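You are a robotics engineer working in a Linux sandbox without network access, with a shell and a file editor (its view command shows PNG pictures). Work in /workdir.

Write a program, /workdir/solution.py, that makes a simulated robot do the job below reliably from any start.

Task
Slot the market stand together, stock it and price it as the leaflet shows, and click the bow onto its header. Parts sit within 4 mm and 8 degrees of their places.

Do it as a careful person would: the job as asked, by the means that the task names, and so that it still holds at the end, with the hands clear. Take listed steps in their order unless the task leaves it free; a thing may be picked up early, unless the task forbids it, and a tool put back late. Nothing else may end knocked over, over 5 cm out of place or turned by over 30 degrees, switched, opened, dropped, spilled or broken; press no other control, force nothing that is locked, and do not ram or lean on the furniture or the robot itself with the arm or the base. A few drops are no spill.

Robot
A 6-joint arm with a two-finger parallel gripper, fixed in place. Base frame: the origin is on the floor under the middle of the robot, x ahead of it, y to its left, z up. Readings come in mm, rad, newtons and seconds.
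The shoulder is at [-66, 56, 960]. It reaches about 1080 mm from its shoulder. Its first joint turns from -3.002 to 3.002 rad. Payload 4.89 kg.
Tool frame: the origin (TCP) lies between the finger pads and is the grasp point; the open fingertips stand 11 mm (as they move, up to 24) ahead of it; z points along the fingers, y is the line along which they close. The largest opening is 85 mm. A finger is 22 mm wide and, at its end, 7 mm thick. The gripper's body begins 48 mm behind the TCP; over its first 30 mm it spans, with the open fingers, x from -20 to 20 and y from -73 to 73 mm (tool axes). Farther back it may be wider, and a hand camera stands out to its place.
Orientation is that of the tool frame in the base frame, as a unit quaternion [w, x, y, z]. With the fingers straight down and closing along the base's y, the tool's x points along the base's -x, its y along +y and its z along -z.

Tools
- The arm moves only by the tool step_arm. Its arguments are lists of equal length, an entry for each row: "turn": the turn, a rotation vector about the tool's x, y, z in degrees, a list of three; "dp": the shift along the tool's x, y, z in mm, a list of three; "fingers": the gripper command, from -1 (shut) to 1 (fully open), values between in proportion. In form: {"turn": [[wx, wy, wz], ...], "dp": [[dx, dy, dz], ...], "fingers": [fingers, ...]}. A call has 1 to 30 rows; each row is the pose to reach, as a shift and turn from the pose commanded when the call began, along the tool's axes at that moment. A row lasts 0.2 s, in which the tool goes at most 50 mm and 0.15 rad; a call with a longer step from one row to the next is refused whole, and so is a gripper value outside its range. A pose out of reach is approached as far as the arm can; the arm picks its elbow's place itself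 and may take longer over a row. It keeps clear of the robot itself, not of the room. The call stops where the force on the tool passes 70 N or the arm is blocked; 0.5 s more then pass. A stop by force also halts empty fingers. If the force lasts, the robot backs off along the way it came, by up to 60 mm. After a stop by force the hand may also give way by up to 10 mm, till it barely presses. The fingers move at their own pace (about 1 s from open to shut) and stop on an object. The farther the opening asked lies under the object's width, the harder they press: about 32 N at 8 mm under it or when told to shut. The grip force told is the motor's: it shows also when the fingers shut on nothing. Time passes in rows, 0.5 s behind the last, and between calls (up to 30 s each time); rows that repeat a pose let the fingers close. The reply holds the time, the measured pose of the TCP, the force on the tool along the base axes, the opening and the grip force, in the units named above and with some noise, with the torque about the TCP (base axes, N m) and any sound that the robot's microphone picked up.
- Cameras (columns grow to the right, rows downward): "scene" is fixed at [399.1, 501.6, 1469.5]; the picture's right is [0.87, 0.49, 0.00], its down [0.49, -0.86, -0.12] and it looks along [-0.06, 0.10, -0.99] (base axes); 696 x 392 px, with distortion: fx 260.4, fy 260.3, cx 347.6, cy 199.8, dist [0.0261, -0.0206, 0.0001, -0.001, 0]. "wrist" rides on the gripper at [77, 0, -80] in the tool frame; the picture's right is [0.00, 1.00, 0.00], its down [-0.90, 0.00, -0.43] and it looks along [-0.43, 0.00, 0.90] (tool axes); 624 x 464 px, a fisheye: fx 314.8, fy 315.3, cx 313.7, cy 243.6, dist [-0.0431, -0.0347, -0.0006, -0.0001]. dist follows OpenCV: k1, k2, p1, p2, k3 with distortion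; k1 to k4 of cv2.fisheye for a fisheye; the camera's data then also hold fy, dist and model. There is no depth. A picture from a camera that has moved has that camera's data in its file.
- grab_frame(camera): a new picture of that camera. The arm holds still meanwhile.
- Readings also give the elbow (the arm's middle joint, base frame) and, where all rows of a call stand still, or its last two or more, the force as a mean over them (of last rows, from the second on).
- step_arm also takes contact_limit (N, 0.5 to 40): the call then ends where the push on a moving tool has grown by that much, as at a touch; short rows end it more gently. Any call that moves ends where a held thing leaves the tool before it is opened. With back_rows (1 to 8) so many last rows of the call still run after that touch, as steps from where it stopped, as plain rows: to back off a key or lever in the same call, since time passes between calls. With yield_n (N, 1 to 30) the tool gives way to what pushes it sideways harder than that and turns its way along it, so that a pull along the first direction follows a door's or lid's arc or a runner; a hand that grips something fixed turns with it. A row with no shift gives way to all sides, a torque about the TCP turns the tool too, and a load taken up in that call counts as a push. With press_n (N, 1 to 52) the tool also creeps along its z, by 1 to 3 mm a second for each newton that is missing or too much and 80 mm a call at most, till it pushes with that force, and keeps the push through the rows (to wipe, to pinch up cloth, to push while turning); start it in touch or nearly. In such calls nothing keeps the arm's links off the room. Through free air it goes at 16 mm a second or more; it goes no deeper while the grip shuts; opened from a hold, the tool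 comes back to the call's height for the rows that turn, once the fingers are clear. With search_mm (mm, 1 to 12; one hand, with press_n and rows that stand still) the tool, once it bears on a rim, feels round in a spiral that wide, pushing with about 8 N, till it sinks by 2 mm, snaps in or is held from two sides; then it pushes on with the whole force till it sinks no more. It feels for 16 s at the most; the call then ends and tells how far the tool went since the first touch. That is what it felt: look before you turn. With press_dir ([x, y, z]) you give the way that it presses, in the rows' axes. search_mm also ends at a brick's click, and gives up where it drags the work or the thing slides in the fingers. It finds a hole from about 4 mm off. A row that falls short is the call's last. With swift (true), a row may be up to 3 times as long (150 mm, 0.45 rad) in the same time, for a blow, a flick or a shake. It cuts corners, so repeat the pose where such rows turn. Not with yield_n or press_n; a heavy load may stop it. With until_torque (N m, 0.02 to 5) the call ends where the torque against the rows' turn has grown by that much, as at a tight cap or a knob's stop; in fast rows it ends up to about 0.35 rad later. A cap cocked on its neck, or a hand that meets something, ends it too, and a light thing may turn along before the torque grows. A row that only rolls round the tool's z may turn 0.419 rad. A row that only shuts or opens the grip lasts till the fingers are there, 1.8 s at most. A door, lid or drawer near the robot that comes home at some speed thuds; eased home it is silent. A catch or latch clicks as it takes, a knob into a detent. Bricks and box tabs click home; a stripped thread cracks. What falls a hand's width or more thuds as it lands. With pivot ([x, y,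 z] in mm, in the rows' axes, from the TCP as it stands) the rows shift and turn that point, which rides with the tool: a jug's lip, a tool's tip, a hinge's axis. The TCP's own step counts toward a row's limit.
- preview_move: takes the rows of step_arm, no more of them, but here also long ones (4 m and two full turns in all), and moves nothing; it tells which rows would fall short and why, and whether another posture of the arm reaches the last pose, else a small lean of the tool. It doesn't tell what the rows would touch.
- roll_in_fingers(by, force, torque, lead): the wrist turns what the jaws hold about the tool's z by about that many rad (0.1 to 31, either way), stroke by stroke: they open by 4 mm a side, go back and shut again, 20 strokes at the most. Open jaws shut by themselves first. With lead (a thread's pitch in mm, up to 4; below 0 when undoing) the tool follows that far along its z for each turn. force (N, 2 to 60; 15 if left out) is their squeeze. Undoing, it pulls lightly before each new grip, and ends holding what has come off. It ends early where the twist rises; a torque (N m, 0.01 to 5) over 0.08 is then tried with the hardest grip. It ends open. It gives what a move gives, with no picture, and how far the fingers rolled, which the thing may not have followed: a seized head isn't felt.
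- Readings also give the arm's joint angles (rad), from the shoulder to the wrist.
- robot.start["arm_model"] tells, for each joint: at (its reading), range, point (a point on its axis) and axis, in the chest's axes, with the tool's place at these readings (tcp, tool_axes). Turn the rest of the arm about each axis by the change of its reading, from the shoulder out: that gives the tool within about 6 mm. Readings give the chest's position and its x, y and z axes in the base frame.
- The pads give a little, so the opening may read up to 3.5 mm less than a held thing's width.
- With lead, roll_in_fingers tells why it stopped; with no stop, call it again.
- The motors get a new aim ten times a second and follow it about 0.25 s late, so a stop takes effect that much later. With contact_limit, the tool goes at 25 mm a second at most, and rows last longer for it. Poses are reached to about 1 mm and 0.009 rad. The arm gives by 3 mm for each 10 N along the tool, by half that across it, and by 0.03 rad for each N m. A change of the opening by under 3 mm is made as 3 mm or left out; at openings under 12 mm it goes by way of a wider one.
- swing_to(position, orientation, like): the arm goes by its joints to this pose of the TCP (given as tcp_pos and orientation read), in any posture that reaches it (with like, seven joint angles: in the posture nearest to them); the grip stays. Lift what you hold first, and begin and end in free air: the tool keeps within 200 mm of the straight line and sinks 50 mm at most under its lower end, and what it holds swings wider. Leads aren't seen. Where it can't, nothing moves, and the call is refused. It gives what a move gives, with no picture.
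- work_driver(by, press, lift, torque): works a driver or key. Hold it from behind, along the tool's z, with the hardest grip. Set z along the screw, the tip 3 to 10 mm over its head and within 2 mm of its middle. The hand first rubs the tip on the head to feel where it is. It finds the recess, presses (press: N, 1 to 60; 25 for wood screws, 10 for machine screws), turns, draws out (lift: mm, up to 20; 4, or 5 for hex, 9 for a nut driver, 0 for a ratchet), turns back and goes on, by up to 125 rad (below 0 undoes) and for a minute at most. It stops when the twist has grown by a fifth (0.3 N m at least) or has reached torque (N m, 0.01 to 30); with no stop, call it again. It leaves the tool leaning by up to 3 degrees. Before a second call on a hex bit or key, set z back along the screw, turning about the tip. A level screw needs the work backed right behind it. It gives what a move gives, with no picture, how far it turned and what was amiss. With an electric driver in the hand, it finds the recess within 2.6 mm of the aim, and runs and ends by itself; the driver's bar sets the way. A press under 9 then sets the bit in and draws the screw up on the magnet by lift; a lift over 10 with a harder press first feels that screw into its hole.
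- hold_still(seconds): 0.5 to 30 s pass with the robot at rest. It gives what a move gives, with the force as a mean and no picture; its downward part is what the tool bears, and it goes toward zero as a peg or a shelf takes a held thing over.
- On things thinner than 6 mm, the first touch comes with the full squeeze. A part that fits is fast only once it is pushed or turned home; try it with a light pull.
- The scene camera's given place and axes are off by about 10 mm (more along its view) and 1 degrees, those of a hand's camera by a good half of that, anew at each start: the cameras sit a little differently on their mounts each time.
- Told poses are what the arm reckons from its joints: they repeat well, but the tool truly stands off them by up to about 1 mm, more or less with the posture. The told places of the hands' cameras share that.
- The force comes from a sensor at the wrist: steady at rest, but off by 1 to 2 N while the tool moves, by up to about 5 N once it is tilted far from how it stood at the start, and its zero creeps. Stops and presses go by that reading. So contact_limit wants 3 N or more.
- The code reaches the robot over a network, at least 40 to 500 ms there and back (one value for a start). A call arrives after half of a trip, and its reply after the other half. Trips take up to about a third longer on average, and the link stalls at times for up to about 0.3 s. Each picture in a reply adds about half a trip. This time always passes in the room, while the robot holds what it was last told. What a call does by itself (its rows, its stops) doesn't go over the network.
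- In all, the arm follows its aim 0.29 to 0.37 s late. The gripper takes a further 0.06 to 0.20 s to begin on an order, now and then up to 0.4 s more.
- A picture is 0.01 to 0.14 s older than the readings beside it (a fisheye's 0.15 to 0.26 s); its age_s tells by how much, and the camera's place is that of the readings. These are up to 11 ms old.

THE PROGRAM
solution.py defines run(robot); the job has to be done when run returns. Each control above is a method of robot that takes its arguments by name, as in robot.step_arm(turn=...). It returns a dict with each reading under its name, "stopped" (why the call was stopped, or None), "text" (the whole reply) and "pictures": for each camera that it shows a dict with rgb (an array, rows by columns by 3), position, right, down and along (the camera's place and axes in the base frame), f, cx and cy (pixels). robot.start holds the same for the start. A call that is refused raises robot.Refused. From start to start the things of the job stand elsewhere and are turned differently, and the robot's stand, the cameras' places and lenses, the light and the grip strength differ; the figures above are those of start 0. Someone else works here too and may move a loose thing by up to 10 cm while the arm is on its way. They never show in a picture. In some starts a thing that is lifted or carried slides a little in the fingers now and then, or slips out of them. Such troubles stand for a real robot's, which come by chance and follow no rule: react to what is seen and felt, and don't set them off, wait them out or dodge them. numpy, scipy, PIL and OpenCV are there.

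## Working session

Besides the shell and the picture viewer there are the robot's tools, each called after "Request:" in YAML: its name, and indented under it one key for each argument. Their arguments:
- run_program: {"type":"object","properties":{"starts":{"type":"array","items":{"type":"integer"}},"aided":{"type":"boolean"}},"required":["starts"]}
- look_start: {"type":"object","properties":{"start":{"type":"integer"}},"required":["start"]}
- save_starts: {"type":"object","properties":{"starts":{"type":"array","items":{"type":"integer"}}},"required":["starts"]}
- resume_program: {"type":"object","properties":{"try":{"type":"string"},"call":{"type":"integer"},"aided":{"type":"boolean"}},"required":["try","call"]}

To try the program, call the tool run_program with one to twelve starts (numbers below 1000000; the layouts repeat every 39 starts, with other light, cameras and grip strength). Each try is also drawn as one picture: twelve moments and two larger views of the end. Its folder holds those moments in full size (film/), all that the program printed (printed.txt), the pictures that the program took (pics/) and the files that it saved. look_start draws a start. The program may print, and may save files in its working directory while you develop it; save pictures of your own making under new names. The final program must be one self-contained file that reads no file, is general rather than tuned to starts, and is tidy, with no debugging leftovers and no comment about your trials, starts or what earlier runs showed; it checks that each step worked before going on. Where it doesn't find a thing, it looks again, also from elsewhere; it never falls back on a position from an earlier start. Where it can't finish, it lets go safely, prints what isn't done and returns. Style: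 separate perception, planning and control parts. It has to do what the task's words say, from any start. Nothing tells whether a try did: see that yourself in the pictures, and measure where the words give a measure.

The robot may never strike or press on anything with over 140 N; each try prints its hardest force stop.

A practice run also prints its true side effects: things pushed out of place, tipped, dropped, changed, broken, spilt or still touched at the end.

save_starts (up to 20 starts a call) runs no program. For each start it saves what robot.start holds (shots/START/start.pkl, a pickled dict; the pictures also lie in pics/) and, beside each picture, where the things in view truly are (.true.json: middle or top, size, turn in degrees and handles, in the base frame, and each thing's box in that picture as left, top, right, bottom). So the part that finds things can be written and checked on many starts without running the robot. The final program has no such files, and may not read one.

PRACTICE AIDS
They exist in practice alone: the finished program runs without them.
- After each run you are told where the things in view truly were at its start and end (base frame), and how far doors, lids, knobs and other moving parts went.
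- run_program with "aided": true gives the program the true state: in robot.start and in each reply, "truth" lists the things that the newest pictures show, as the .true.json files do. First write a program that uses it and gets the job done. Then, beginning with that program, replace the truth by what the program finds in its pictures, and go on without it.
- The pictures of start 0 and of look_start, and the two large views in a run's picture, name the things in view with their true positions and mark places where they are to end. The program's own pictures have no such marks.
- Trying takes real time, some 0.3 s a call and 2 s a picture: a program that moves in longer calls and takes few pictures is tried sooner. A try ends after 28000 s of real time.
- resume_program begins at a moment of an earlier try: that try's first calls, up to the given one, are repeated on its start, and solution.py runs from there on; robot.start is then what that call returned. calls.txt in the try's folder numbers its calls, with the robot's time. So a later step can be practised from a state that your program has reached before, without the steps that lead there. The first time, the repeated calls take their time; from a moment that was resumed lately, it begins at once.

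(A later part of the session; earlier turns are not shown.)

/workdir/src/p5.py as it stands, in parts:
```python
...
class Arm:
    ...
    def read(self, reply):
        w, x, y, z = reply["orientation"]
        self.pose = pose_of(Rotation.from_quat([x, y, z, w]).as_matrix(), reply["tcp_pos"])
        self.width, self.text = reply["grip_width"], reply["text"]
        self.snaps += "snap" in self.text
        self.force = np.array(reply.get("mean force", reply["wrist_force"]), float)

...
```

```bash
cd /workdir && cat src/p4*.py src/p5*.py
```

```text
# ======================================================================================
# Planning
# ======================================================================================

SHOULDER = np.array([60.0, 0.0, 960.0])     # where the arm's first two axes meet
UPPER_ARM, FOREARM, WRIST_OFFSET, WRIST_LINK, HAND, LINK_RADIUS = 425.0, 392.0, 134.0, 100.0, 242.1, 52
CAMERA_IN_TOOL = pose_of(np.column_stack([Y, unit([-0.903, 0, -0.43]), unit([-0.43, 0, 0.903])]), (77, 0, -80))
HAND_BODY = np.array([box(-20, 20, -38, 38, -80, -48), drum(38, -160, -78), box(-57, 0, -20, 20, -120, -80),
                      box(0, 100, -22, 22, -112, -76)])
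FINGERS_DOWN = pose_of(np.column_stack([-Y, -X, -Z]), 0)


def dot(a, b):
    return (a * b).sum(-1, keepdims=True)


def posture(poses):
    """For tool poses: the reach to spare (below zero if there is none), and points along the arm's links."""
    along, wrist = poses[..., :3, 2], poses[..., :3, 3] - HAND * poses[..., :3, 2] - SHOULDER
    bearing = np.arctan2(wrist[..., 1:2], wrist[..., :1]) - np.arcsin(
        np.minimum(WRIST_OFFSET / np.linalg.norm(wrist[..., :2], axis=-1, keepdims=True), 1))
    out = np.cos(bearing) * X + np.sin(bearing) * Y
    left = np.cross(Z, out)
    link = unit(np.cross(along, left))
    knuckle = wrist - WRIST_LINK * link
    end = knuckle - WRIST_OFFSET * left
    span = np.linalg.norm(end, axis=-1, keepdims=True)
    rise = np.arccos(np.clip((UPPER_ARM ** 2 + span ** 2 - FOREARM ** 2) / (2 * UPPER_ARM * span), -1, 1))
    elbow = UPPER_ARM * (unit(end) * np.cos(rise) + np.cross(unit(end), left) * np.sin(rise))
    roll = np.arctan2(dot(np.cross(-link, poses[..., :3, 0]), along), dot(-link, poses[..., :3, 0]))
    spare = np.minimum(UPPER_ARM + FOREARM - span, 2 * (165 - np.degrees(np.abs(roll))))
    spare = np.minimum(spare, np.minimum(span - 300, 400 * (0.9 - np.abs(dot(along, left)))))
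    joints = [wrist + 80 * along, wrist - 20 * along, wrist, knuckle, end - 10 * left, elbow]
    points = [a + share * (b - a) for a, b in zip(joints, joints[1:]) for share in (0, 0.17, 0.33, 0.5, 0.67, 0.83)]
    return spare[..., 0], np.stack(points, -2) + SHOULDER


@functools.lru_cache(None)
def hand_points(opening, width):
    """Points on the hand at this opening, with the fingertips as far out as they come on this width."""
    fingers = finger_boxes(opening)
    fingers[:2, 5] = tip_depth(width)
    return np.vstack([surface_points(solid, 6 if k < 4 else 14) for k, solid in enumerate([*fingers, *HAND_BODY])])


class Terrain:
    """How high things stand over the table, on a grid of millimetres round the stand's base.

    Nothing is known of the table beyond the kit, so the ground is taken to rise there.
    """

    def __init__(self, base, tray, things):
        self.into = shift(900, 500, 0) @ inv(at_height(base.pose, 0))
        heights = np.full((1100, 1800), TABLE, np.float32)
        _, self.front, _ = apply(self.into @ base.pose, base.shape.low)
        right, back, _ = apply(self.into @ tray.pose, tray.shape.skin).max(0).astype(int)
        heights[:, right + 105:] = heights[back + 60:] = TABLE + 140
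        heights[:, right + 175:] = heights[back + 160:] = TABLE + 330
        hulls = [apply(self.into @ t.pose, hull) for t in things if t.pose is not None for hull in t.shape.hulls]
        kit = np.full_like(heights, TABLE)
        for hull in sorted(hulls, key=lambda points: points[:, 2].max()):
            cv2.fillConvexPoly(kit, cv2.convexHull((16 * hull[:, :2]).astype(np.int32)), hull[:, 2].max(), shift=4)
        self.grown = {0: np.maximum(heights, kit)}

    def height(self, points, margin=0):
        if margin not in self.grown:
            self.grown[margin] = cv2.dilate(self.grown[0], np.ones((2 * margin + 1,) * 2))
        cells = (points @ self.into[:2, :3].T + self.into[:2, 3] + 0.5).astype(int)
        return self.grown[margin][cells[..., 1].clip(0, 1099), cells[..., 0].clip(0, 1799)]

    def ground(self, centre, reach):
        """Points round a centre on which things may rest."""
        points = plane_grid(shift(centre), int(reach / 2), 4.0).reshape(-1, 3)
        points[:, 2] = self.height(points)
        return points[(points[:, 2] < TABLE + 135) & (self.inward(points) > -70)]

    def inward(self, points):
        """How far points are behind the front of the base, which is near the table's edge."""
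        return points @ self.into[1, :3] + self.into[1, 3] - self.front

    def lift(self, poses, points, margin):
        """How far each pose must rise for its points to pass over everything, margin mm to all sides."""
        points = apply_all(poses, points)
        return (self.height(points, margin) + margin - points[..., 2]).max(-1)

    def arm_lift(self, poses):
        links = posture(poses)[1]
        return (self.height(links, LINK_RADIUS) + LINK_RADIUS - links[..., 2]).max(-1)

    def fall(self, points):
        """How far a thing would fall from these points; near the table's front edge it may reach the floor."""
        return points[..., 2] - self.height(points) + 300 * np.clip((40 - self.inward(points)) / 80, 0, 1)


def raised(poses, height):
    poses = np.array(poses)
    poses[..., 2, 3] += height
    return poses


def facing(spot):
    """An upright frame at this spot whose y points away from the robot."""
    return shift(spot) @ turn(Z, math.degrees(math.atan2(spot[1], spot[0])) - 90)


def viewpoint(spot, span, heading, slant, terrain=None):
    """A free tool pose from which the wrist camera sees the spot, clear of the fingers, or None.

    The camera keeps as near as it can to this distance and this slant from the robot's side; heading rolls it.
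    """
    changes = sorted(itertools.product(range(0, 50, 5), (1, 0.85, 1.2, 0.7, 1.5)),
                     key=lambda change: change[0] + 60 * abs(change[1] - 1))
    for more, scale in changes:
        pose = (facing(spot) @ turn(X, slant + more) @ turn(Z, heading + 180) @ shift(0, 0, scale * span)
                @ turn(X, 170) @ inv(CAMERA_IN_TOOL))
        if posture(pose)[0] > 15 and (terrain is None or (
                terrain.arm_lift(pose) < -10 and terrain.lift(pose, hand_points(85, 0), 15) < 0)):
            return pose
    return None


def attitude(pose):
    """The tool's swing from pointing down, and its roll from having the camera towards the robot."""
    local = inv(facing(pose[:3, 3])) @ pose
    swing = unit(np.cross(-Z, local[:3, 2])) * (180 - lean_of(local))
    return np.r_[swing[:2], yaw_of(inv(turn(swing, 1) @ FINGERS_DOWN) @ local)]


def attitude_poses(spots, attitudes):
    bearings = np.degrees(np.arctan2(spots[:, 1], spots[:, 0])) - 90
    none = np.zeros((len(spots), 3))
    return (twist(np.c_[spots, np.outer(bearings, Z)]) @ twist(np.c_[none, attitudes * (1, 1, 0)])
            @ FINGERS_DOWN @ twist(np.c_[none, attitudes * Z]))


def route(start, goal, terrain, opening, load=None):
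    """Tool poses from start to goal, or None. A load (points in the tool frame) is kept low over the table."""
    points = hand_points(int(opening), int(opening))
    points, margin, step = (points, 12, 26) if load is None else (np.vstack([points, load]), 5, 12)
    ends, turns = np.array([start[:3, 3], goal[:3, 3]]), np.array([attitude(start), attitude(goal)])
    outward, floor = unit(ends.mean(0) * (1, 1, 0)), ends[:, 2].min()
    timings = [(0, 1), (0, 0), (1, 1)] if np.abs(turns[1] - turns[0]).max() > 25 else []
    best, least = None, math.inf
    for share, out in itertools.product((0.5, 0, 1), (0, -50, 50, -110, -220)):
        for before, after in [(share, share)] + timings:
            via = ends[0] + share * (ends[1] - ends[0]) + out * outward
            marks = np.c_[[ends[0], via, via, ends[1]], turns[0] + np.outer((0, before, after, 1), turns[1] - turns[0])]
            steps = [np.linspace(a, b, 2 + int(np.linalg.norm((b - a) * (1, 1, 0, 3.3, 3.3, 3.3)) / step))[1:]
                     for a, b in zip(marks, marks[1:]) if np.abs(a - b).max() > 1e-6]
            path = np.vstack([marks[:1]] + steps + [marks[-1:]])
            if step * len(path) > least:
                continue
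            poses = raised(attitude_poses(path[:, :3], path[:, 3:]), floor - path[:, 2])
            lift = np.maximum(terrain.lift(poses, points, margin) + 3, 0)
            lift += np.maximum(1.3 * terrain.arm_lift(raised(poses, lift)), 0)
            lift[[0, -1]] = np.maximum(lift[[0, -1]], ends[:, 2] - floor)
            apart = np.abs(np.subtract.outer(*[np.arange(len(lift))] * 2))
            lift = (lift - (apart - 1).clip(0) * 18).max(1)
            lift = np.minimum(np.maximum.accumulate(lift), np.maximum.accumulate(lift[::-1])[::-1])
            poses = np.concatenate([[start], raised(poses, lift), [goal]])
            cost = step + np.abs(np.diff(poses[:, 2, 3]))
            if load is not None:
                middles = apply_all(poses[1:], load.mean(0, keepdims=True))[:, 0]
                cost *= 1 + terrain.fall(middles).clip(0) / 30
            if cost.sum() < least and posture(poses[1:-1])[0].min() > min(3, posture(poses[[0, -1]])[0].min() - 2):
                best, least = poses[1:], cost.sum()
    return best


Pinch = collections.namedtuple("Pinch", "axis width bites")     # bites: pad spots on the part, each with a cost
Handling = collections.namedtuple("Handling", "pinches leans entry home push give", defaults=[0])
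Plan = collections.namedtuple("Plan", "cost grip lean opening width goal")


def round_pinches(heights):
    return [Pinch(apply(turn(Z, yaw), X), 40, [((0, 0, z), cost) for z, cost in heights]) for yaw in range(0, 180, 10)]


def plate_pinch(width, heights, places):
    return [Pinch(Y, width, [((x, 0, z), cost + off) for z, cost in heights for x, off in places])]


# For each shape: how the fingers can take it; how far it can lean to suit the hand (degrees);
# how deep it goes into its place; below which height it is past all ledges; how hard it is pushed home (N);
# and how far the fingers may squeeze it, if it is soft.
HANDLING = {
    SIDE: Handling([Pinch(X, 6, [((0, -2.7, 73), 0), ((0, -2.7, 79), 1), ((0, -12, 68), 0.5)])],
                   0, 11, 4, 18),
    STRIP: Handling(plate_pinch(6, [(23, 0), (25, 1)], [(x, (x / 25) ** 2) for x in range(-27, 28, 9)]),
                    6, 19, 5.5, 15),
    HEADER: Handling(plate_pinch(6, [(45, 0), (52, 1)], [(x, (x / 45) ** 2) for x in range(-60, 61, 20)]),
                     12, 37, 7, 15),
    SHELF: Handling(plate_pinch(56, [(10, 0), (13, 1.5)], [(x, (x / 35) ** 2) for x in range(-60, 61, 20)]),
                    9, 12, 5, 15),
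    CARD: Handling(plate_pinch(2, [(42, 0)], [(0, 0), (-8, 0.5), (8, 0.5)]), 0, 10, 3.5, 6),
    FIZZER: Handling(round_pinches([(22, 0), (26, 1)]), 0, 10, 5, 6),
    CANDLE: Handling(round_pinches([(33, 0), (25, 0.5), (39, 0.7)]), 0, 10, 5, 6),
    LOTION: Handling(round_pinches([(36, 0), (28, 0.5), (41, 0.7)]), 0, 10, 5, 6),
    TRAY: Handling([Pinch(Y, 12, [((HOLDER_X[1], HOLDER_Y, 20), 0)])], 0, 0, 0, 0),
    BOW: Handling([Pinch(X, 78, [((0, 0, 38), 0)])], 0, 12, 6, 20, give=14)}


@functools.lru_cache(None)
def grips(shape):
    """All tool poses in a shape's frame that pinch it with the hand's body clear of it; their widths and costs."""
    found = []
    for axis, width, bites in HANDLING[shape].pinches:
        width -= HANDLING[shape].give
        down = -Z if abs(axis[2]) < 0.5 else Y
        for (bite, cost), sign, (depth, shallow) in itertools.product(bites, (1, -1), ((9, 0), (4, 3))):
            for tilt in range(-180, 180, 15 if shape.walls else 5):
                grip = (shift(bite) @ turn(axis, tilt) @ shift(down * (depth - tip_depth(width)))
                        @ pose_of(np.column_stack([np.cross(sign * axis, down), sign * axis, down]), 0))
                skin = apply(inv(grip), shape.skin[::3])[:, None]
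                if not ((skin > HAND_BODY[:, :3] - 5) & (skin < HAND_BODY[:, 3:6] + 5)).all(2).any():
                    found.append((grip, width, cost + shallow))
    return [np.array(column) for column in zip(*found)]


def crowding(terrain, poses, opening, width):
    """A cost for how close the hand comes to other things."""
    points = hand_points(int(round(opening)), width)
    touch = max(terrain.lift(poses, points, 0), terrain.lift(poses, points[points[:, 2] > -10], 1))
    return ((touch > 0) * (12 + touch) + 1.5 * (terrain.lift(poses, points[points[:, 2] < 5], 3) > 0)
            + 0.7 * (terrain.lift(poses, points[points[:, 2] < 5], 6) > 0))


def leaning(lean):
    """How a board stands once the fingers have leant it over in its rack."""
    return shift(0, 0, 12) @ turn(X, lean) @ shift(0, 0, -12)


def release_opening(width):
    return min(max(width + 7, 14), 85)


def plan_move(part, pose, goals, terrain):
    """The best way to take a part from a pose and put it at one of the goals (pose, cost), or None."""
    handling, (poses, widths, costs) = HANDLING[part.shape], grips(part.shape)
    leans = np.arange(-handling.leans, handling.leans + 1, 3) if lean_of(pose) < 20 else np.zeros(1)
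    picks = np.array([pose @ leaning(lean) for lean in leans])[:, None] @ poses
    puts = np.array([goal for goal, _ in goals])[:, None] @ poses

    def awkward(tools):
        tilt = np.degrees(np.arccos(np.clip(-tools[..., 2, 2], -1, 1)))
        away = dot(tools[..., :3, 0], unit(tools[..., :3, 3] * (1, 1, 0)))[..., 0]
        return (tilt / 45) ** 2 + 6 * tools[..., 2, 1] ** 2 + 0.3 * (1 + away) ** 2 + 1000 * (tilt > 100)

    guess = ((awkward(picks) + costs + np.abs(leans)[:, None] / 4)[:, None]
             + awkward(puts) + np.array([cost for _, cost in goals])[:, None])
    best, order = None, np.argsort(guess, axis=None)[:6000]
    for some in np.array_split(order, 1 + len(order) // 150):
        lean, goal, grip = np.unravel_index(some, guess.shape)
        pick, put, cost = picks[lean, grip], puts[goal, grip], guess[lean, goal, grip]
        if cost[0] > (best.cost if best else 60):
            break
        spare = np.min([posture(tools)[0] for tools in (pick, raised(pick, 45), put, raised(put, handling.entry + 10))], 0)
        cost = cost + np.clip((20 - spare) / 8, 0, None)
        for k in np.flatnonzero((spare > 4) & (terrain.arm_lift(pick) < 0) & (terrain.arm_lift(put) < 0)):
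            width = widths[grip[k]]
            if cost[k] > (best.cost if best else 60):
                continue
            cost[k] += crowding(terrain, put[k], release_opening(width + handling.give), width)
            sway = abs(math.sin(math.radians(leans[lean[k]]))) * max(part.shape.high[2] - 12, 10)
            for slack, tight in ((7, 0), (4.5, 0.5), (3, 1.2), (1.5, 3)):
                opening = min(max(width + handling.give + 2 * (slack + sway), 12), 85)
                total = cost[k] + tight + crowding(terrain, pick[k], opening, width)
                if total < (best.cost if best else 60):
                    best = Plan(total, poses[grip[k]], leans[lean[k]], opening, width, goals[goal[k]][0])
    return best


def plan_pulls(header, place, terrain, stand_pulls):
    """How far to pull the stand and the tray towards the table's front, so that the arm can set the header."""
    trials = []
    for stand, tray in sorted(itertools.product(stand_pulls, (0, 35)), key=lambda pair: pair[0] + 2 * pair[1]):
        trouble = (stand + 2 * tray) / 10
        if not trials or trouble < min(trials)[0]:
            plan = plan_move(header, header.pose @ shift(0, -tray, 0), [(place.pose @ shift(0, -stand, 0), 0)], terrain)
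            trials.append((trouble + (plan.cost if plan else 100), stand, tray))
    note('pulls', trials)  #DEV
    return min(trials)[1:]


def resting_goals(part, tray, terrain):
    """Poses in which a part can be left on the tray: in a rack, or on the floor where there is most room."""
    spots = apply(tray.pose, [(x, y, 8) for x in range(-60, 121, 10) for y in range(-100, 91, 10)])
    room = sum(terrain.height(spots, margin) < TABLE + 10 for margin in (22, 27, 33, 40, 50))
    spots = scattered(spots[room == room.max()], 3) if room.max() else []
    yaws = range(0, 360, 30)
    return [(shift(spot) @ turn(Z, yaw), 0) for spot in spots for yaw in yaws if part.shape.walls]


def goals_in(place):
    """The ways in which a part may sit in its place, each with a cost; labels should face the front."""
    yaws = range(0, 360, 30) if place.shape.walls else (0, 180) if place.shape is BOW else (0,)
    return [(place.pose @ turn(Z, yaw), 4 * (yaw > 0 and place.shape in (CANDLE, LOTION))) for yaw in yaws]


# ======================================================================================
# Control
# ======================================================================================


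class Setback(Exception):
    """A step went wrong in a way that another try may mend."""


class Slip(Setback):
    """A setback after which a part must be looked for."""


class Arm:
    """Moves the tool through poses and keeps the latest readings."""

    def __init__(self, robot):
        self.robot, self.snaps = robot, 0
        self.read(robot.start)
        self.aim, self.arrivals, self.opening = self.pose, 1, self.width

    def read(self, reply):
        w, x, y, z = reply["orientation"]
        self.pose = pose_of(Rotation.from_quat([x, y, z, w]).as_matrix(), reply["tcp_pos"])
        self.width, self.text = reply["grip_width"], reply["text"]
        self.snaps += "snap" in self.text
        self.force = np.array(reply.get("mean force", reply["wrist_force"]), float)

    def rows(self, poses, **options):
        """One call of step_arm; returns why it was stopped, if it was."""
        reply = self.robot.step_arm(turn=[rotation_between(self.aim, pose).tolist() for pose in poses],
                                    dp=[(inv(self.aim) @ pose)[:3, 3].tolist() for pose in poses],
                                    fingers=[float(np.clip(self.opening / 42.5 - 1, -1, 1))] * len(poses), **options)
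        self.read(reply)
        if reply["stopped"] or "press_n" in options or distance(self.pose, poses[-1]) > 12:
            self.aim, self.arrivals = self.pose, 0
        else:
            self.aim = poses[-1]
        return reply["stopped"]

    def follow(self, poses, stride=45, **options):
        """Goes through the poses in straight lines; returns why it was stopped, if it was."""
        rows, last = [], self.aim
        for pose in poses:
            count = max(1, math.ceil(distance(last, pose) / stride), math.ceil(angle(last, pose) / 8))
            rows += [blend(last, pose, (k + 1) / count) for k in range(count)]
            last = pose
        for start in range(0, len(rows), 30):
            stopped = self.rows(rows[start:start + 30], **options)
            if stopped:
                return stopped
            if "out of reach" in self.text:
                return "out of reach"
        return None

    def settle(self):
        """Comes to rest in free air, where the readings tell which pose is really commanded."""
        self.rows([self.aim])
        self.arrivals += 1
        self.aim = blend(self.aim, self.pose, max(1 / self.arrivals, 0.15))

    def set_fingers(self, opening):
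        self.opening = opening
        self.rows([self.aim])
```

```bash
cd /workdir && cat src/p6*.py; cat dev/mk.sh dev/rec.py dev/ed.py
```

```text
class Worker:
    """Looks, takes, carries and seats, keeping the scene up to date."""

    def __init__(self, robot):
        self.robot, self.arm, self.scene = robot, Arm(robot), Scene()
        self.held = self.grip = None

    def terrain(self, *without):
        scene = self.scene
        return Terrain(scene.base, scene.tray, [t for t in scene.things if t is not self.held and t not in without])

    # ---- moving and looking ----

    def check_grip(self, stopped=None):
        """Keeps the held part's pose up to date; the fingertips draw it along as their opening changes."""
        part, width = self.held, self.arm.width
        if part is None:
            return
        if "left the tool" in (stopped or "") or width < self.gripped - 5 - HANDLING[part.shape].give:
            part.pose, self.held = self.arm.pose @ inv(self.grip), None
            note('DROP', part.name, show(part.pose, self.scene.base.pose))  #DEV
            raise Slip("it slipped out of the fingers")
        self.grip, self.gripped = self.grip @ shift(0, 0, tip_depth(self.gripped) - tip_depth(width)), width
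        part.pose = self.arm.pose @ inv(self.grip)

    def go(self, poses, stride=30, **options):
        stopped = self.arm.follow(poses, stride, **options)
        self.check_grip(stopped)
        if stopped and "as much as was asked" not in stopped:
            raise Setback(stopped)
        return bool(stopped)

    def travel(self, goal, opening=None):
        arm = self.arm
        load = apply(inv(self.grip), self.held.shape.skin) if self.held else None
        path = route(arm.aim, goal, self.terrain(), max(arm.width, opening or 0), load)
        if path is None:
            raise Setback("there is no free way")
        self.go(path[:1], 14 if self.held else 30)
        arm.opening = arm.opening if opening is None else opening
        self.go(path[1:], 24 if self.held else 45)

    def look(self):
        self.arm.settle()
        self.check_grip()
        data = self.robot.grab_frame(camera="wrist")["pictures"]["wrist"]
        return Picture(data, self.scene.camera, self.arm.pose, self.arm.width)

    def look_at(self, views):
        """Pictures from those of the views (spot, span, heading, slant) that the arm can take."""
        pictures = []
        for view in views:
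            pose = viewpoint(*view, self.terrain())
            if pose is not None:
                self.travel(pose, 85)
                pictures.append(self.look())
        if not pictures:
            raise Setback("there is no place to look from")
        return pictures

    def overview(self, bearing):
        """Pictures from high above the table, on both sides of a bearing; and a frame on the table there."""
        spots = [apply(turn(Z, bearing + side), (750, 0, TABLE)) for side in (18, 0, -18)]
        pictures = []
        for spot in spots:
            pose = viewpoint(spot, 540, 0, 15)
            ends = np.linspace(*[np.r_[inv(facing(p[:3, 3]))[1, 3], yaw_of(facing(p[:3, 3])), p[2, 3], attitude(p)]
                                 for p in (self.arm.aim, pose)], 9)[1:]
            arc = np.array([apply(turn(Z, yaw), (0, -out, z)) for out, yaw, z in ends[:, :3]])
            self.go(attitude_poses(arc, ends[:, 3:]), 45)
            pictures.append(self.look())
        return pictures, facing(spots[1])

    def survey(self):
        """Finds the kit, calibrates the camera on it, and finds its parts."""
        scene, watch = self.scene, self.robot.start["pictures"]["scene"]
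        self.arm.opening = 85
        self.go([at_height(self.arm.aim, max(self.arm.aim[2, 3], 1150))])
        aimed = watch["position"] + watch["along"] * (TABLE - watch["position"][2]) / watch["along"][2]
        for further in (0, 35, -35, 70, -70):
            bearing = float(np.clip(yaw_of(facing(aimed)) + 90 + further, -120, 120))
            pictures, frame = self.overview(bearing)
            if scene.find_base_and_tray(pictures, frame):
                break
        else:
            raise Setback("the base and the tray were not found")
        if abs(yaw_of(facing(scene.base.middle)) + 90 - bearing) > 12:
            pictures, frame = self.overview(yaw_of(facing(scene.base.middle)) + 90)
            scene.find_base_and_tray(pictures, frame)
        base, tray = scene.base.pose, scene.tray.pose
        on_tray = self.look_at([(apply(tray, (30, -10, 20)), 400, 0, 15), (apply(tray, (30, -30, 20)), 400, -60, 10),
                                (apply(tray, (30, -60, 20)), 330, 0, 30)])
        on_base = self.look_at([(apply(base, (0, 0, 18)), 380, -80, 5), (apply(base, (-40, -20, 18)), 290, 0, 15),
                                (apply(base, (-40, -20, 18)), 340, 70, 5), (apply(base, (-150, 160, 50)), 380, 0, 50)])
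        pictures += on_tray + on_base
        support = calibrate(scene.camera, pictures, [scene.base, scene.tray], scene.things)
        note('calibrate', support, show(scene.camera.mount))  #DEV
        scene.find_shelves(pictures)
        shelves = [part for part in scene.loose(SHELF) if part.pose is not None]
        if not shelves:
            raise Setback("the shelves were not found")
        among = np.mean([shelf.middle for shelf in shelves], 0)
        on_shelves = self.look_at([(among, 330, 0, 15), (among, 330, 70, 10)])
        scene.find_shelves(on_base + on_shelves)
        shelves = [part for part in scene.loose(SHELF) if part.pose is not None]
        support = calibrate(scene.camera, on_tray + on_base + on_shelves, [scene.base] + shelves, scene.things)
        note('calibrate', support, show(scene.camera.mount), len(shelves))  #DEV
        if support < 0.55:
            raise Setback("the camera could not be calibrated")
        balance_white(scene.camera, on_base + on_shelves, shelves, scene.things)
        scene.find_leaflet(pictures + on_shelves)
        fit([scene.tray], on_tray, scene.things, (4, 4, 0, 0, 0, 2))
        ground = self.terrain(*scene.parts).ground(scene.tray.middle, 260)
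        for part in scene.loose(SIDE):
            scene.search(part, on_tray + on_base, ground)
        for part in scene.loose(HEADER, STRIP, CARD, BOW, CANDLE, FIZZER, LOTION):
            scene.search(part, on_tray, ground)

    def find(self, part):
        """Looks for a part that isn't where it was expected: near there first, then all over the table."""
        scene = self.scene
        last, part.pose = (scene.tray.middle if part.pose is None else part.middle), None
        near = np.r_[last[:2], self.terrain().height(last).clip(TABLE, TABLE + 120)]
        across = [apply(scene.base.pose, (x, -30, 20)) for x in (-300, 0, 300)]
        for views, centre, reach in (([(near, 330, 0, 15), (near, 330, -50, 5), (near, 300, 50, 35)], near, 200),
                                     ([(spot, 420, 0, 25) for spot in across], across[1], 650),
                                     ([(spot, 380, 70, 0) for spot in across[::-1]], across[1], 650)):
            pictures = self.look_at(views)
            if scene.search(part, pictures, self.terrain(*scene.loose(*PLAY)).ground(centre, reach)):
                spot = part.middle
                pictures = self.look_at([(spot, 220, 0, 10), (spot, 220, -60, 5), (spot, 220, 40, 40)])
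                if scene.search(part, pictures, self.terrain(*scene.loose(*PLAY)).ground(spot, 60)):
                    return
        raise Setback("it was not found")

    # ---- taking and putting ----

    def take(self, part, plan):
        """Brings the fingers round a part and shuts them on it."""
        arm, scene = self.arm, self.scene

        def grasp():
            return part.pose @ leaning(plan.lean) @ plan.grip

        planned = grasp()
        rise = float(np.clip(self.terrain().lift(planned, hand_points(int(plan.opening), plan.width), 8), 20, 45))
        self.travel(raised(planned, rise), plan.opening)
        above = self.look()
        if not scene.confirm(part, [above]):
            raise Slip("it is not where it was seen")
        if distance(grasp(), planned) > 8:
            raise Setback("it has been moved")
        self.go([raised(grasp(), rise - 3)])
        self.go([grasp()], 6, contact_limit=5)
        if distance(arm.pose, grasp()) > 4:
            self.go([raised(arm.pose, rise)])
            raise Slip("the fingers met something")
        close, planned = self.look(), grasp()
        if not scene.confirm(part, [close], 0.6) or distance(grasp(), planned) > 4:
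            self.go([raised(arm.pose, rise)])
            raise Slip("it has been moved")
        scene.confirm(part, [above, close], 0.4)
        give = HANDLING[part.shape].give
        arm.opening = plan.width if give else 0
        arm.rows([grasp()])
        arm.settle()
        note('  gripped', part.name, arm.width, show(arm.pose, grasp()))  #DEV
        if not -5 < arm.width - plan.width < 3 + give:
            arm.set_fingers(plan.opening)
            raise Slip("the fingers did not get it")
        off = inv(grasp()) @ arm.pose
        self.grip = plan.grip @ twist(np.r_[off[:3, 3], rotation_between(np.eye(4), off)] * (1, 0, 1, 0, 1, 0))
        self.held, self.gripped, self.origin = part, arm.width, part.pose

    def let_go(self, part):
        self.held = None
        self.arm.set_fingers(release_opening(self.arm.width + HANDLING[part.shape].give))

    def lower(self, goal, force):
        """Goes straight down till the push has grown by so much; returns the height left above the goal."""
        self.go([at_height(self.arm.aim, goal[2, 3] - 3 - 0.3 * force)], 4, contact_limit=force)
        return self.arm.pose[2, 3] - goal[2, 3]

    def put_back(self):
        """Returns the held part to where it was taken from; failing that, sets it down where it is."""
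        part, goal = self.held, self.origin @ self.grip
        try:
            self.travel(raised(goal, HANDLING[part.shape].entry + 8))
            if self.lower(goal, 4) > 3:
                self.wiggle(goal, 3 * goal[:3, 1], 4)
        except Setback:
            if self.held:
                self.arm.follow([at_height(self.arm.aim, TABLE)], 4, contact_limit=4)
        self.let_go(part)

    def wiggle(self, goal, way, force):
        """Presses down lightly while rocking to and fro; returns the height left above the goal."""
        centre = at_height(goal, self.arm.aim[2, 3])
        poses = [shift(share * way) @ centre for share in (0, 0.5, 1, 0.5, 0, -0.5, -1, -0.5, 0)]
        self.check_grip(self.arm.rows(poses, press_n=force, press_dir=(-self.arm.aim[2, :3]).tolist()))
        return self.arm.pose[2, 3] - goal[2, 3]

    def sight(self, place):
        """Measures the held part and what it goes onto in one picture."""
        picture, scene, part = self.look(), self.scene, self.held
        if not scene.fit_in_hand(part, picture, self.arm.width):
            raise Setback("it does not show between the fingers")
        self.grip = inv(part.pose) @ self.arm.pose
        if place:
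            before = place.pose
            scene.track_stand([picture], 0.5)
            for support in place.supports:
                scene.confirm(support.part, [picture], 0.25)
            note('  place moved', show(place.pose, before))  #DEV

    def seat(self, place, variant):
        """Feels the held part into its place and pushes it home; the bow is home once it has snapped."""
        handling, snaps = HANDLING[place.shape], self.arm.snaps
        for attempt, (x, y) in enumerate([(0, 0), (0, 0), (0, 1.5), (0, -1.5), (1.5, 0), (-1.5, 0), (0, 3), (0, -3)]):
            if attempt % 3 != 2:
                self.sight(place)
            goal = place.pose @ shift(x, y, 0) @ variant @ self.grip
            self.go([raised(goal, handling.entry + 5)], 10)
            self.arm.settle()
            self.go([raised(goal, handling.entry + 4)])
            left = self.lower(goal, 4)
            note('  seat', attempt, 'left %.1f' % left, self.arm.force)  #DEV
            for way in (place.pose[:3, 1], place.pose[:3, 0]):
                if left > handling.home and self.arm.snaps == snaps:
                    left = self.wiggle(goal, 2.5 * way, 4)
                    note('    wiggle %.1f' % left, self.arm.force)  #DEV
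            if left < handling.home + 4.5:
                left = self.lower(goal, handling.push - 4)
                note('    firm %.1f' % left, self.arm.force)  #DEV
            if place.shape is not BOW and left < handling.home + 0.4 * attempt:
                return
            for along in (0, 1.5, -1.5) if place.shape is BOW and left < handling.home else ():
                if self.arm.snaps == snaps:
                    spot = shift(along * place.pose[:3, 0]) @ goal
                    self.go([at_height(self.arm.aim, goal[2, 3] + left + 2), raised(spot, left + 2)], 4)
                    self.lower(spot, handling.push + 6)
                    note('    firm %.1f' % (self.arm.pose[2, 3] - goal[2, 3]), self.arm.force, 'click', along)  #DEV
            if self.arm.snaps > snaps:
                return
            self.go([at_height(self.arm.aim, goal[2, 3] + handling.entry + 6)], 10)
        raise Setback("it does not go into its place")

    def pull(self, handle, group, length):
        """Slides a group of things towards the table's front by one of them."""
        plan = plan_move(handle, handle.pose, [(handle.pose, 0)], self.terrain(handle))
        if plan is None:
            raise Setback("there is no way to take it")
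        note('PULL', handle.name, length, 'cost %.1f' % plan.cost)  #DEV
        self.take(handle, plan)
        start, poses, self.held = self.arm.pose, [thing.pose for thing in group], None
        self.arm.follow([shift(-length * handle.pose[:3, 1]) @ start], 4, contact_limit=25)
        for thing, pose in zip(group, poses):
            thing.pose = shift((self.arm.pose - start)[:3, 3] * (1, 1, 0)) @ pose
        self.let_go(handle)
        spot, before = group[0].middle, group[0].pose
        pictures = self.look_at([(spot, 330, 0, 15), (spot, 330, -60, 10)])
        for scale in (4, 1):
            support = fit(group, pictures, self.scene.things, scale * np.array((1.5, 1.5, 0, 0, 0, 0.5)))
        note('  pulled', support, show(group[0].pose, poses[0]), show(group[0].pose, before))  #DEV

    def bring_within_reach(self, by_stand):
        """Pulls the stand by its front shelf, or else the tray by a card holder, if the header needs that."""
        scene = self.scene
        place = next(place for place in scene.places if place.shape is HEADER)
        [header], terrain = scene.loose(HEADER), Terrain(scene.base, scene.tray, [scene.leaflet])
        if header.pose is None:
            self.find(header)
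        stand, tray = plan_pulls(header, place, terrain, (0, 20, 40) if by_stand else (0,))
        if by_stand and stand:
            self.pull(scene.stand[-1], scene.stand, stand)
        elif not by_stand and tray:
            self.pull(scene.tray, [scene.tray] + [part for part in scene.loose(*PLAY) if part.pose is not None], tray)

    def move(self, part, plan, place=None):
        """Takes a part and puts it at the plan's goal, which is in its place or on a free spot."""
        note('MOVE', part.name, 'cost %.1f' % plan.cost, apply(plan.grip, [0, 0, tip_depth(plan.width)]).round(), plan.lean, plan.opening, attitude(plan.goal @ plan.grip).round())  #DEV
        entry, variant = HANDLING[part.shape].entry, place and inv(place.pose) @ plan.goal
        self.take(part, plan)
        up = (part.pose @ leaning(plan.lean))[:3, 2] if plan.lean else Z
        self.go([shift(16 * up) @ self.arm.aim], 6)
        self.travel(raised(plan.goal @ self.grip, entry + 8))
        if place:
            self.seat(place, variant)
        else:
            self.sight(None)
            self.lower(plan.goal @ self.grip, 4)
        self.let_go(part)
        part.pose = place.pose @ variant if place else plan.goal

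    def inspect(self, part, place):
        """Whether a part sits in its place, as seen from the front."""
        span = 200 if part.shape.high[0] < 50 and part.shape is not SIDE else 300
        pictures, expected = self.look_at([(part.middle, span, 0, 40)]), part.pose
        self.scene.track_stand(pictures)
        misfit = self.scene.misfit(part, place, pictures)
        if misfit is None:
            raise Slip("it is not in its place")
        if part.shape is not BOW and (misfit[0] > 3.4 or misfit[1] > 7):
            return False
        part.pose = expected
        self.scene.confirm(part, pictures, 0.4)
        return True

    def fill(self, place):
        """Gets a fitting part into a place."""
        scene, lost = self.scene, []
        for _ in range(6):
            parts, part = [part for part in scene.loose(place.shape) if part.colour == place.colour], None
            try:
                for part in parts:
                    if part.pose is None or part in lost:
                        self.find(part)
                lost = []
                plans = [(plan_move(part, part.pose, goals_in(place), self.terrain(part)), part) for part in parts]
                plan, part = min(plans, key=lambda pair: pair[0].cost if pair[0] else math.inf)
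                if plan is None:
                    raise Setback("there is no way to take it")
                self.move(part, plan, place)
                if self.inspect(part, place):
                    place.part = part
                    return
            except Setback as setback:
                print(f"{place.name}: {setback}")
                note('SET', place.name, setback)  #DEV
                if "was not found" in str(setback):
                    raise
                lost = [part] if isinstance(setback, Slip) or self.held else []
                if self.held:
                    self.put_back()
        raise Setback("it would not go in")


def run(robot):
    worker = Worker(robot)
    worker.survey()
    for place in worker.scene.places:
        try:
            if any(support.part is None for support in place.supports):
                raise Setback("what it rests on is missing")
            if place.name in ("middle shelf", "header") and place.part is None:
                worker.bring_within_reach(by_stand=place.shape is SHELF)
            worker.fill(place)
        except Setback as setback:
            print(f"Not done: {place.name}, as {setback}.")
            note('SET not done', place.name, setback)  #DEV
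#!/bin/bash
# dev build: sources + optional experiment + recorder.  STATE=runs/X/sNNNN.pkl resumes, ONLY=regex limits places
cd /workdir; { cat src/p[1-9].py $@
[ -n "$STATE" ] && python - <<PY
import base64,pickle,re
d=pickle.load(open("$STATE",'rb')); d=d.get('state',d)
print("\n_STATE = %r\n_CALL0 = %d"%(base64.b64encode(pickle.dumps(d)).decode(), int("${CALL:-0}") or int(re.findall(r'(\d+)\.pkl',"$STATE")[0])))
PY
[ -n "$ONLY" ] && echo -e "\n_ONLY = '$ONLY'"
cat dev/rec.py; } > solution.py; python -c "import ast;ast.parse(open('solution.py').read())"


# ---- development recorder ----
import pickle as _pickle, re as _re, base64 as _b64, os as _os
_LOG = open('log.txt', 'w')
def note(*a):
    print(*a, file=_LOG); _LOG.flush()
np.set_printoptions(suppress=True, precision=1, linewidth=200)
def show(T, ref=np.eye(4)):
    D = inv(ref) @ T; return '%s %s' % (D[:3, 3].round(1), rotation_between(np.eye(4), D).round(1))
class _Recorder:
    def __init__(s, robot):
        s.r = robot; s.start = robot.start; s.Refused = robot.Refused; s.last = robot.start; s.n = 0; s.k = globals().get('_CALL0', 0)
        s.f = open('steps.txt', 'w'); s.truth = robot.start.get('truth'); s.hook = globals().get('_HOOK')
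    def step_arm(s, **kw):
        if s.hook: kw = s.hook(s, kw) or kw
        s.last = r = s.r.step_arm(**kw); s.k += 1
        print(s.k, r['time'], 'rows', len(kw['dp']), np.round(kw['dp'][-1], 1), np.round(kw['turn'][-1], 1), round(kw['fingers'][-1], 2),
              {k: v for k, v in kw.items() if k not in ('dp', 'turn', 'fingers', 'press_dir')} or '', '->', r['tcp_pos'], r['wrist_force'], r['moment'], r['grip_width'], r['finger_force'], (r['stopped'] or '')[:50], file=s.f, flush=True)
        for l in r['text'].split('\n'):
            if not _re.match('time|tcp_pos|orient|wrist_force|moment|grip_w|finger_f|joint|elbow|chest|mean f', l) and 'changed by as much' not in l:
                note('!! call', s.k, r['time'], r['tcp_pos'], r['grip_width'], l[:200])
        return r
    def grab_frame(s, camera):
        r = s.r.grab_frame(camera=camera); s.k += 1
        w, x, y, z = s.last['orientation']; s.truth = r.get('truth')
        d = dict(r); d['pose'] = (np.array(s.last['tcp_pos']), Rotation.from_quat([x, y, z, w]).as_matrix(), s.last['grip_width'])
        if s.worker: d['state'] = _state(s.worker)
        _pickle.dump(d, open('p%03d.pkl' % s.n, 'wb')); note('   pic', s.n, 'call', s.k, 't', s.last['time']); s.n += 1
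        return r
    worker = None
def _state(w):
    c = w.scene
    return dict(mount=c.camera.mount, white=c.camera.white, poses=[t.pose for t in c.things], opening=w.arm.opening,
                placed=[None if p.part is None else c.parts.index(p.part) for p in c.places],
                extra={k: v for k, v in vars(c).items() if k in globals().get('_KEEP', ('homes', 'clutter'))})
def _restore(w, d):
    c = w.scene; c.camera.mount, c.camera.white, w.arm.opening = d['mount'], d['white'], d['opening']
    for t, p in zip(c.things, d['poses']): t.pose = p
    for p, k in zip(c.places, d['placed']): p.part = None if k is None else c.parts[k]
    vars(c).update(d.get('extra', {}))
_init, _fill, _survey = Worker.__init__, Worker.fill, Worker.survey
def _winit(w, robot):
    _init(w, robot); robot.worker = w
def _wfill(w, place):
    if place.part is None and _re.search(globals().get('_ONLY', ''), place.name):
        _pickle.dump(_state(w), open('s%04d.pkl' % w.robot.k, 'wb')); note('FILL', place.name, 'after call', w.robot.k)
        _fill(w, place)
def _wsurvey(w):
    if '_STATE' in globals(): _restore(w, _pickle.loads(_b64.b64decode(_STATE)))
    else: _survey(w)
Worker.__init__, Worker.fill, Worker.survey = _winit, _wfill, _wsurvey
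_run = run
def run(robot):
    import time, traceback
    t0 = time.process_time(); r = _Recorder(robot)
    try: _run(r)
    except Exception: note(traceback.format_exc()); print(traceback.format_exc()[-500:])
    if r.worker: _pickle.dump(_state(r.worker), open('s%04d.pkl' % r.k, 'wb'))
    print('calls', r.k, 'pics', r.n, 'cpu', round(time.process_time() - t0), 'time', r.last['time'])
def sub(f,a,b,n=1):
    f='/workdir/src/%s.py'%f; s=open(f).read(); assert s.count(a)>=1,(f,a); open(f,'w').write(s.replace(a,b) if n==0 else s.replace(a,b,n))
def between(f,a,b,new):
    f='/workdir/src/%s.py'%f; s=open(f).read(); i=s.index(a); j=len(s) if b is None else s.index(b,i); open(f,'w').write(s[:i]+new+s[j:])
```

```bash
cd /workdir && cat dev/tv.py dev/t25.py dev/t26.py dev/sum.py dev/t24.py; ls runs | tail -15; du -sh runs; df -h . | tail -1
```

```text
import sys,pickle,glob,time,os
for f in sorted(glob.glob('/workdir/src/p[1-9].py')): exec(compile(open(f).read(),f,'exec'))
np.set_printoptions(suppress=True,precision=2,linewidth=200)
U=np.array([1,-1,0])/2**.5; V=np.array([1,1,0])/2**.5
CAM_IN_HAND=pose_of(np.column_stack([[0,1,0],unit([-0.903,0,-0.4296]),unit([-0.4296,0,0.903])]),[77,0,-80.])
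def loadp(f,cam,w=85):
    r=pickle.load(open(f,'rb')); d=r['pictures']['wrist']
    if 'pose' in r: hand=pose_of(r['pose'][1],r['pose'][0]); w=r['pose'][2]
    else: hand=pose_of(np.column_stack([d['right'],d['down'],d['along']]),d['position'])@inv(CAM_IN_HAND)
    p=Picture(d,cam,hand,w); p.truth=r.get('truth'); p.file=f; p.rgb=d['rgb']; return p
def draw(p,things,marks=None,s=2,skin=False):
    im=cv2.resize(np.clip(p.image[:,:,::-1]*1.15,0,255).astype(np.uint8),None,fx=s,fy=s,interpolation=cv2.INTER_CUBIC)
    for t in marks or things:
        if t.pose is None: continue
        e=Edges(p,t,things,3,t.pose)
        sup=(e.weights*np.exp(-.5*(e.offsets/.7)**2)).max(1) if len(e.offsets) else []
        for q,k in zip(e.pixels,sup): cv2.circle(im,tuple(((q+.5)*s*16-8).astype(int)),16,(0,255,0) if k>.4 else (0,0,255),-1,cv2.LINE_AA,4)
    return im[::-1,::-1]
def tpose(t,shape):
    return shift(t['centre'])@turn(Z,t['yaw'])@shift(-shape.middle)
def show(T,ref=np.eye(4)):
    D=inv(ref)@T; return '%s %s'%(D[:3,3].round(2),rotation_between(np.eye(4),D).round(2))
def note(*a): print(*a)
def scene_at(f):
    r=pickle.load(open(f,'rb')); d=r.get('state',r); c=Scene(); c.camera.mount,c.camera.white=d['mount'],d['white']
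    for t,p in zip(c.things,d['poses']): t.pose=p
    for p,k in zip(c.places,d['placed']): p.part=None if k is None else c.parts[k]
    vars(c).update(d.get('extra',{}))
    return c
def pf(run,k): return '/workdir/runs/%s/p%03d.pkl'%(run,k)
def truth_off(p,t):
    if not p.truth: return None
    b=min(p.truth,key=lambda q:np.linalg.norm(q['centre']-t.middle)); return (t.pose[:3,:3].T@(t.middle-b['centre'])).round(1)
exec(open('/workdir/dev/tv.py').read())
# usage: run:k:name ... : in-hand fit, drawn
ims=[]
for a in sys.argv[1:]:
    run,k,name=a.split(':')[:3]; k=int(k); c=scene_at(pf(run,k)); p=loadp(pf(run,k),c.camera); w=pickle.load(open(pf(run,k),'rb'))['pose'][2]
    t=min([t for t in c.parts if t.pose is not None and name in t.name],key=lambda t:np.linalg.norm(t.middle-p.hand[:3,3]))
    if run.startswith('035'): t.pose=p.hand@inv(loadp(pf('034_start1502',99),c.camera).hand)@t.pose@leaning(6)
    c.fit_in_hand(t,p,w); print(a,truth_off(p,t))
    im=draw(p,c.things,[t],1.5)[:640,218:718].copy(); cv2.putText(im,a[9:],(5,20),0,.7,(255,255,0),2); ims.append(im)
n=min(4,len(ims))
while len(ims)%n: ims.append(0*ims[0])
cv2.imwrite('view/m.png',np.vstack([np.hstack(ims[i:i+n]) for i in range(0,len(ims),n)]))
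exec(open('/workdir/dev/tv.py').read())
def tl(T): return '(%d,%d,%d)'%tuple(attitude(T))
for run in sys.argv[1:]:
  f=sorted(glob.glob('runs/%s/s0*.pkl'%run))[2]
  for name,k in (('strip',2),('header',-2)):
    for tray in (0,20,35,45):
      for stand in ((0,) if k==2 else (0,40)):
        c=scene_at(f); t=c.parts[k]; pl=c.places[k]; G=pl.pose@shift(0,-stand,0)
        for x in [c.tray]+c.loose(STRIP,HEADER,CARD,FIZZER,CANDLE,LOTION,BOW): x.pose=shift(-tray*c.tray.pose[:3,1])@x.pose
        T=Terrain(c.base,c.tray,[x for x in c.things if x is not t] if k==2 else [c.leaflet]); p=plan_move(t,t.pose,[(G,0)],T)
        print(run,name,tray,stand,None if p is None else ('c%.1f'%p.cost,apply(p.grip,[0,0,tip_depth(p.width)]).round(),int(p.lean),round(p.opening),tl(t.pose@leaning(p.lean)@p.grip),round(float(posture(t.pose@leaning(p.lean)@p.grip)[0])),round(float(posture(raised(G@p.grip,47))[0]))))
      if run!=sys.argv[1]: break
import sys,re
for run in sys.argv[1:]:
    print('==',run); o=''
    for l in open('/workdir/runs/%s/log.txt'%run):
        l=l.rstrip(); s=l.strip(); s2=re.sub(r'\s+',' ',s).replace('[ ','[')
        if s.startswith('MOVE'): print(o); o=re.sub(r'(\.\d)\d+',r'\1',s2[5:]).replace('cost ','c').replace('.]',']').replace('. ',' ')
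        elif s.startswith('gripped'): o+=' g'+s2.split(' [')[0].split()[-1]
        elif s.startswith('seat'): o+=' |'+s.split()[3]
        elif s.startswith('wiggle'): o+=' w'+s.split()[1]
        elif s.startswith('firm'): o+=' f'+s.split()[1]
        elif s.startswith('misfit'): o+=' M'+re.sub(r'^misfit \D+','',s2).replace('None ','')
        elif s.startswith('!!'): o+='\n   '+s2[:110]
        elif re.match('DROP|PULL|pulled|pulls|calibrate|Traceback|final|SET',s): o+='\n   '+s2[:150]
    print(o)
exec(open('/workdir/dev/tv.py').read())
import re
# at the first in-hand picture of each carry: model minus truth, and what the fit corrected
for run in sys.argv[1:]:
    L=open('runs/%s/log.txt'%run).read().split('\n'); first=False; o=[]
    for i,l in enumerate(L):
        if l.startswith('MOVE'): name=l[5:].split(' cost')[0]; first=True
        if 'in hand' in l and first:
            first=False; k=[int(m.split()[1]) for m in L[i-3:i] if m.startswith('   pic')][-1]
            c=scene_at(pf(run,k)); p=loadp(pf(run,k),c.camera); t=min([t for t in c.parts if t.pose is not None],key=lambda t:(t.name!=name,np.linalg.norm(t.middle-p.hand[:3,3])))
            d=truth_off(p,t); fitd=np.array(re.findall(r'-?\d+\.\d*',l)[1:7],float)
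            if (np.abs(d).max()>2.2 and np.abs(d).max()<28) or np.abs(fitd).max()>2.2: o.append('%s p%d true%s fit%s %s'%(name,k,d if np.abs(d).max()<28 else '?',fitd[[0,2,4]],l.split()[2]))
    print(run,*o,sep='\n   ')
030_start1056
031_start1056
032_start1056
033_start1056
034_start1201
034_start1220
034_start1270
034_start1315
034_start1351
034_start1401
034_start1442
034_start1452
034_start1502
034_start1551
035_start1502
3.1G	runs
/dev/vda        252G  4.7G   77G   6% /
```

```bash
cd /workdir && python dev/sum.py 034_start1351 | tail -42; python dev/t26.py 034_start1201 034_start1220 034_start1270 034_start1351
```

```text
== 034_start1351

   calibrate 0.6795477271080017 [0.2 3.2 0.7] [-1. 0.3 0.1]
   calibrate 0.8581377267837524 [0.4 4.2 0.6] [-0.9 0.3 0.1] 3
right side c0.0 [0 -3 64] 0 20.0 [0 -0 30] g6.0 |0.8 f0.8 M0.65 [0.1 0.7 0.3] [0.1 0. -0.1]
left side c0.0 [0 -3 64] 0 20.0 [0 -0 14] g6.0 |7.5 w1.3 f1.3 M0.75 [0.1 -0.1 0.3] [-0.1 -0. -0.1]
name strip c5.6 [0 0 19] 0 20.0 [0 -0 -64]
   SET name strip the fingers met something
name strip c6.5 [-9 0 19] 3 21.4 [0 -0 -64] g6.0 |19.4 w16.0 w3.8 f0.3 M0.76 0.84 [0.6 -0.3 0.4] [-0.7 -0.1 0. ]
middle shelf c0.1 [0 0 1] 0 70.0 [0 -0 -66] g55.9 |1.0 f0.9 M0.90 [0.5 0.1 0.4] [0. 0. -0.2]
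   pulls [(np.float64(1.2498659283420643), 0, 0)]
back shelf c3.1 [0 0 1] 9 68.1 [0 -0 -68] g57.3 |2.6 f-3.1 M0.88 [0.7 0.2 0.4] [0. -0.1 -0.1]
front shelf c1.7 [-2 0 1] 3 66.0 [5 14 -70] g56.4 |1.5 f0.0 M0.89 [0.8 0.5 0.7] [0.1 -0.1 -0. ]
pink fizzer c0.0 [0 0 13] 0 54.0 [0 -0 10] g40.0 |1.9 f1.9 M0.73 0.99 [0.1 -0.1 1.3] [-0.2 -0.1 60. ]
blue fizzer c0.2 [1 2 13] 0 54.0 [15 4 -14] g40.0 |1.3 f1.3 M0.80 0.99 [0.3 -0.2 1.4] [-0.4 0.1 60. ]
yellow fizzer c0.2 [-0 2 13] 0 54.0 [14 5 -18] g39.6 |0.8 f0.8 M0.84 0.97 [0.2 0.1 1.2] [-0.1 0.1 30. ]
green candle c0.2 [-1 2 24] 0 54.0 [15 1 -3] g39.6 |0.4 f0.5 M0.65 0.84 [-0.4 -0.1 -0.3] [0. 1.4 0. ]
orange candle c1.6 [-1 2 24] 0 54.0 [14 4 -16] g39.6 |0.9 f0.9 M0.63 0.67 [0.5 0.1 0. ] [0.3 0.5 0. ]
purple candle c1.0 [-1 2 24] 0 54.0 [14 5 -20] g39.6 |1.2 f1.2 M0.66 0.83 [0.1 -0. 0.1] [0.2 0.6 -0. ]
blue lotion c0.0 [0 0 27] 0 54.0 [0 -0 -15] g40.0 |0.9 f0.9 M0.47 0.75 [0.3 0.1 1. ] [-0.1 0.2 0. ]
pink lotion c0.1 [0 0 27] 0 54.0 [0 -0 -28] g40.0 |0.7 f0.6 M0.43 0.7 [0.1 -0.1 0.6] [-0.3 0.4 0. ]
green lotion c0.1 [0 0 27] 0 54.0 [0 -0 -31] g40.0 |0.8 f0.8 M0.43 0.65 [0.1 0.2 1.2] [-0.2 0.3 -0. ]
yellow card c0.5 [0 0 33] 0 16.0 [0 -0 -72] g2.1 |0.5 f0.5 M0.78 0.82 [0.7 0. 0.7] [-0.1 0. -0. ]
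green card c0.6 [0 0 33] 0 16.0 [0 -0 -74] g2.1 |0.5 f0.5 M0.77 0.84 [0.2 0.1 1.6] [-2.4 0.2 0.4]
blue card c0.5 [0 0 33] 0 16.0 [0 -0 -75] g2.1 |0.8 f0.8 M0.66 0.85 [-0.2 -0.8 0.6] [-0.1 -0.1 0.2]
   pulls [(np.float64(1.2527765044124104), 0, 0)]
header c1.3 [-2 0 36] 0 20.0 [3 9 -71] g6.0 |-1.7 f-1.7 M0.87 0.86 [-0.3 0.6 -0.3] [-0. -0.1 -0.2]
bow c3.8 [0 9 36] 0.0 85 [75 -27 20] g65.5 |14.9 w15.0 w14.8 |9.6 w9.8 w9.8 f8.8 |8.9 w8.8 w8.7 f6.7 |14.0 w14.0 w14.0 |13.9 w13.8 w14.0 |13.8 w13.9 w14.0 |9.4 w9.1 w9.2 f7.5 |6.7 w5.0 f-0.6 f-2.0 f-2.0 f-2.4
   SET bow it does not go into its place
   !! call 668 1041.2 [543.1, 292.9, 790.6] 64.4 stopped in row 24: the held thing left the tool; the commanded p
   DROP bow [423.7 -105.6 40.4] [-56.5 83.8 -79. ]
bow c6.2 [0 -4 37] 0.0 85 [66 -24 20] g65.1 |11.9 w12.0 w12.0 |12.2 w12.4 w12.1 |12.1 w12.3 w12.3 |11.6 w11.6 w11.7 |12.0 w12.1 w12.0 |12.3 w12.1 w12.0 |12.2 w12.2 w12.3 |3.4
   !! call 774 1206.1 [360.4, 766.7, 1055.2] 76.4 heard: snap f-0.4 M0.53 0.99 [0.4 -0.4 0.6] [-1.4 -2.3 -179.5]
034_start1201 strip 0 0 None
034_start1201 strip 20 0 ('c8.2', array([ 2.,  0., 14.]), 6, 12, '(7,-8,-100)', 20, 165)
034_start1201 strip 35 0 ('c7.5', array([ 2.,  0., 14.]), 6, 12, '(7,-8,-100)', 35, 165)
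034_start1201 strip 45 0 ('c7.5', array([ 2.,  0., 14.]), 6, 12, '(7,-8,-100)', 45, 165)
034_start1201 header 0 0 None
034_start1201 header 0 40 None
034_start1201 header 20 0 None
034_start1201 header 20 40 None
034_start1201 header 35 0 None
034_start1201 header 35 40 None
034_start1201 header 45 0 None
034_start1201 header 45 40 ('c7.7', array([-45.,   0.,  38.]), 12, 41, '(4,36,77)', 11, 8)
034_start1220 strip 0 0 ('c6.7', array([ 0.,  0., 21.]), 0, 20, '(0,0,-94)', 86, 176)
034_start1220 header 0 0 ('c1.4', array([16.,  0., 37.]), 0, 20, '(-2,24,-96)', 41, 21)
034_start1220 header 0 40 ('c0.5', array([-1.,  0., 36.]), 0, 20, '(0,4,-94)', 54, 22)
034_start1270 strip 0 0 ('c7.2', array([-18.,   0.,  21.]), 0, 20, '(0,0,-93)', 128, 185)
034_start1270 header 0 0 ('c0.5', array([ 0.,  0., 36.]), 0, 20, '(0,0,-94)', 126, 67)
034_start1270 header 0 40 ('c0.5', array([ 0.,  0., 36.]), 0, 20, '(0,0,-94)', 126, 101)
034_start1351 strip 0 0 ('c6.6', array([ 0.,  0., 21.]), 0, 20, '(0,0,-91)', 125, 188)
034_start1351 header 0 0 ('c1.3', array([-2.,  0., 36.]), 0, 20, '(0,9,-91)', 94, 27)
034_start1351 header 0 40 ('c1.1', array([ 0.,  0., 36.]), 0, 20, '(0,0,-91)', 94, 42)
```

```bash
cd /workdir && cat > dev/t27.py <<'E'
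exec(open('/workdir/dev/tv.py').read())
import re,collections
S=collections.defaultdict(list)
for run in sys.argv[1:]:
    for l in open('runs/%s/log.txt'%run):
        if l.startswith('MOVE'): name=l[5:].split(' cost')[0].split()[-1]
        if 'in hand' in l: S[name].append(float(l.split()[2]))
for k,v in S.items(): print(k,len(v),np.percentile(v,[0,5,25,50,75,100]))
E
python dev/t27.py $(ls runs | grep 034)
```

```text
side 20 [0.48 0.49 0.59 0.65 0.69 0.76]
shelf 32 [0.27 0.3  0.41 0.67 0.75 0.81]
fizzer 30 [0.45 0.46 0.56 0.62 0.68 0.74]
candle 30 [0.22 0.33 0.41 0.48 0.53 0.6 ]
lotion 30 [0.18 0.28 0.33 0.39 0.42 0.46]
card 33 [0.4  0.47 0.61 0.73 0.79 0.87]
strip 9 [0.52 0.54 0.64 0.68 0.71 0.81]
header 8 [0.63 0.66 0.74 0.76 0.8  0.88]
bow 21 [0.32 0.34 0.48 0.59 0.74 0.83]
```

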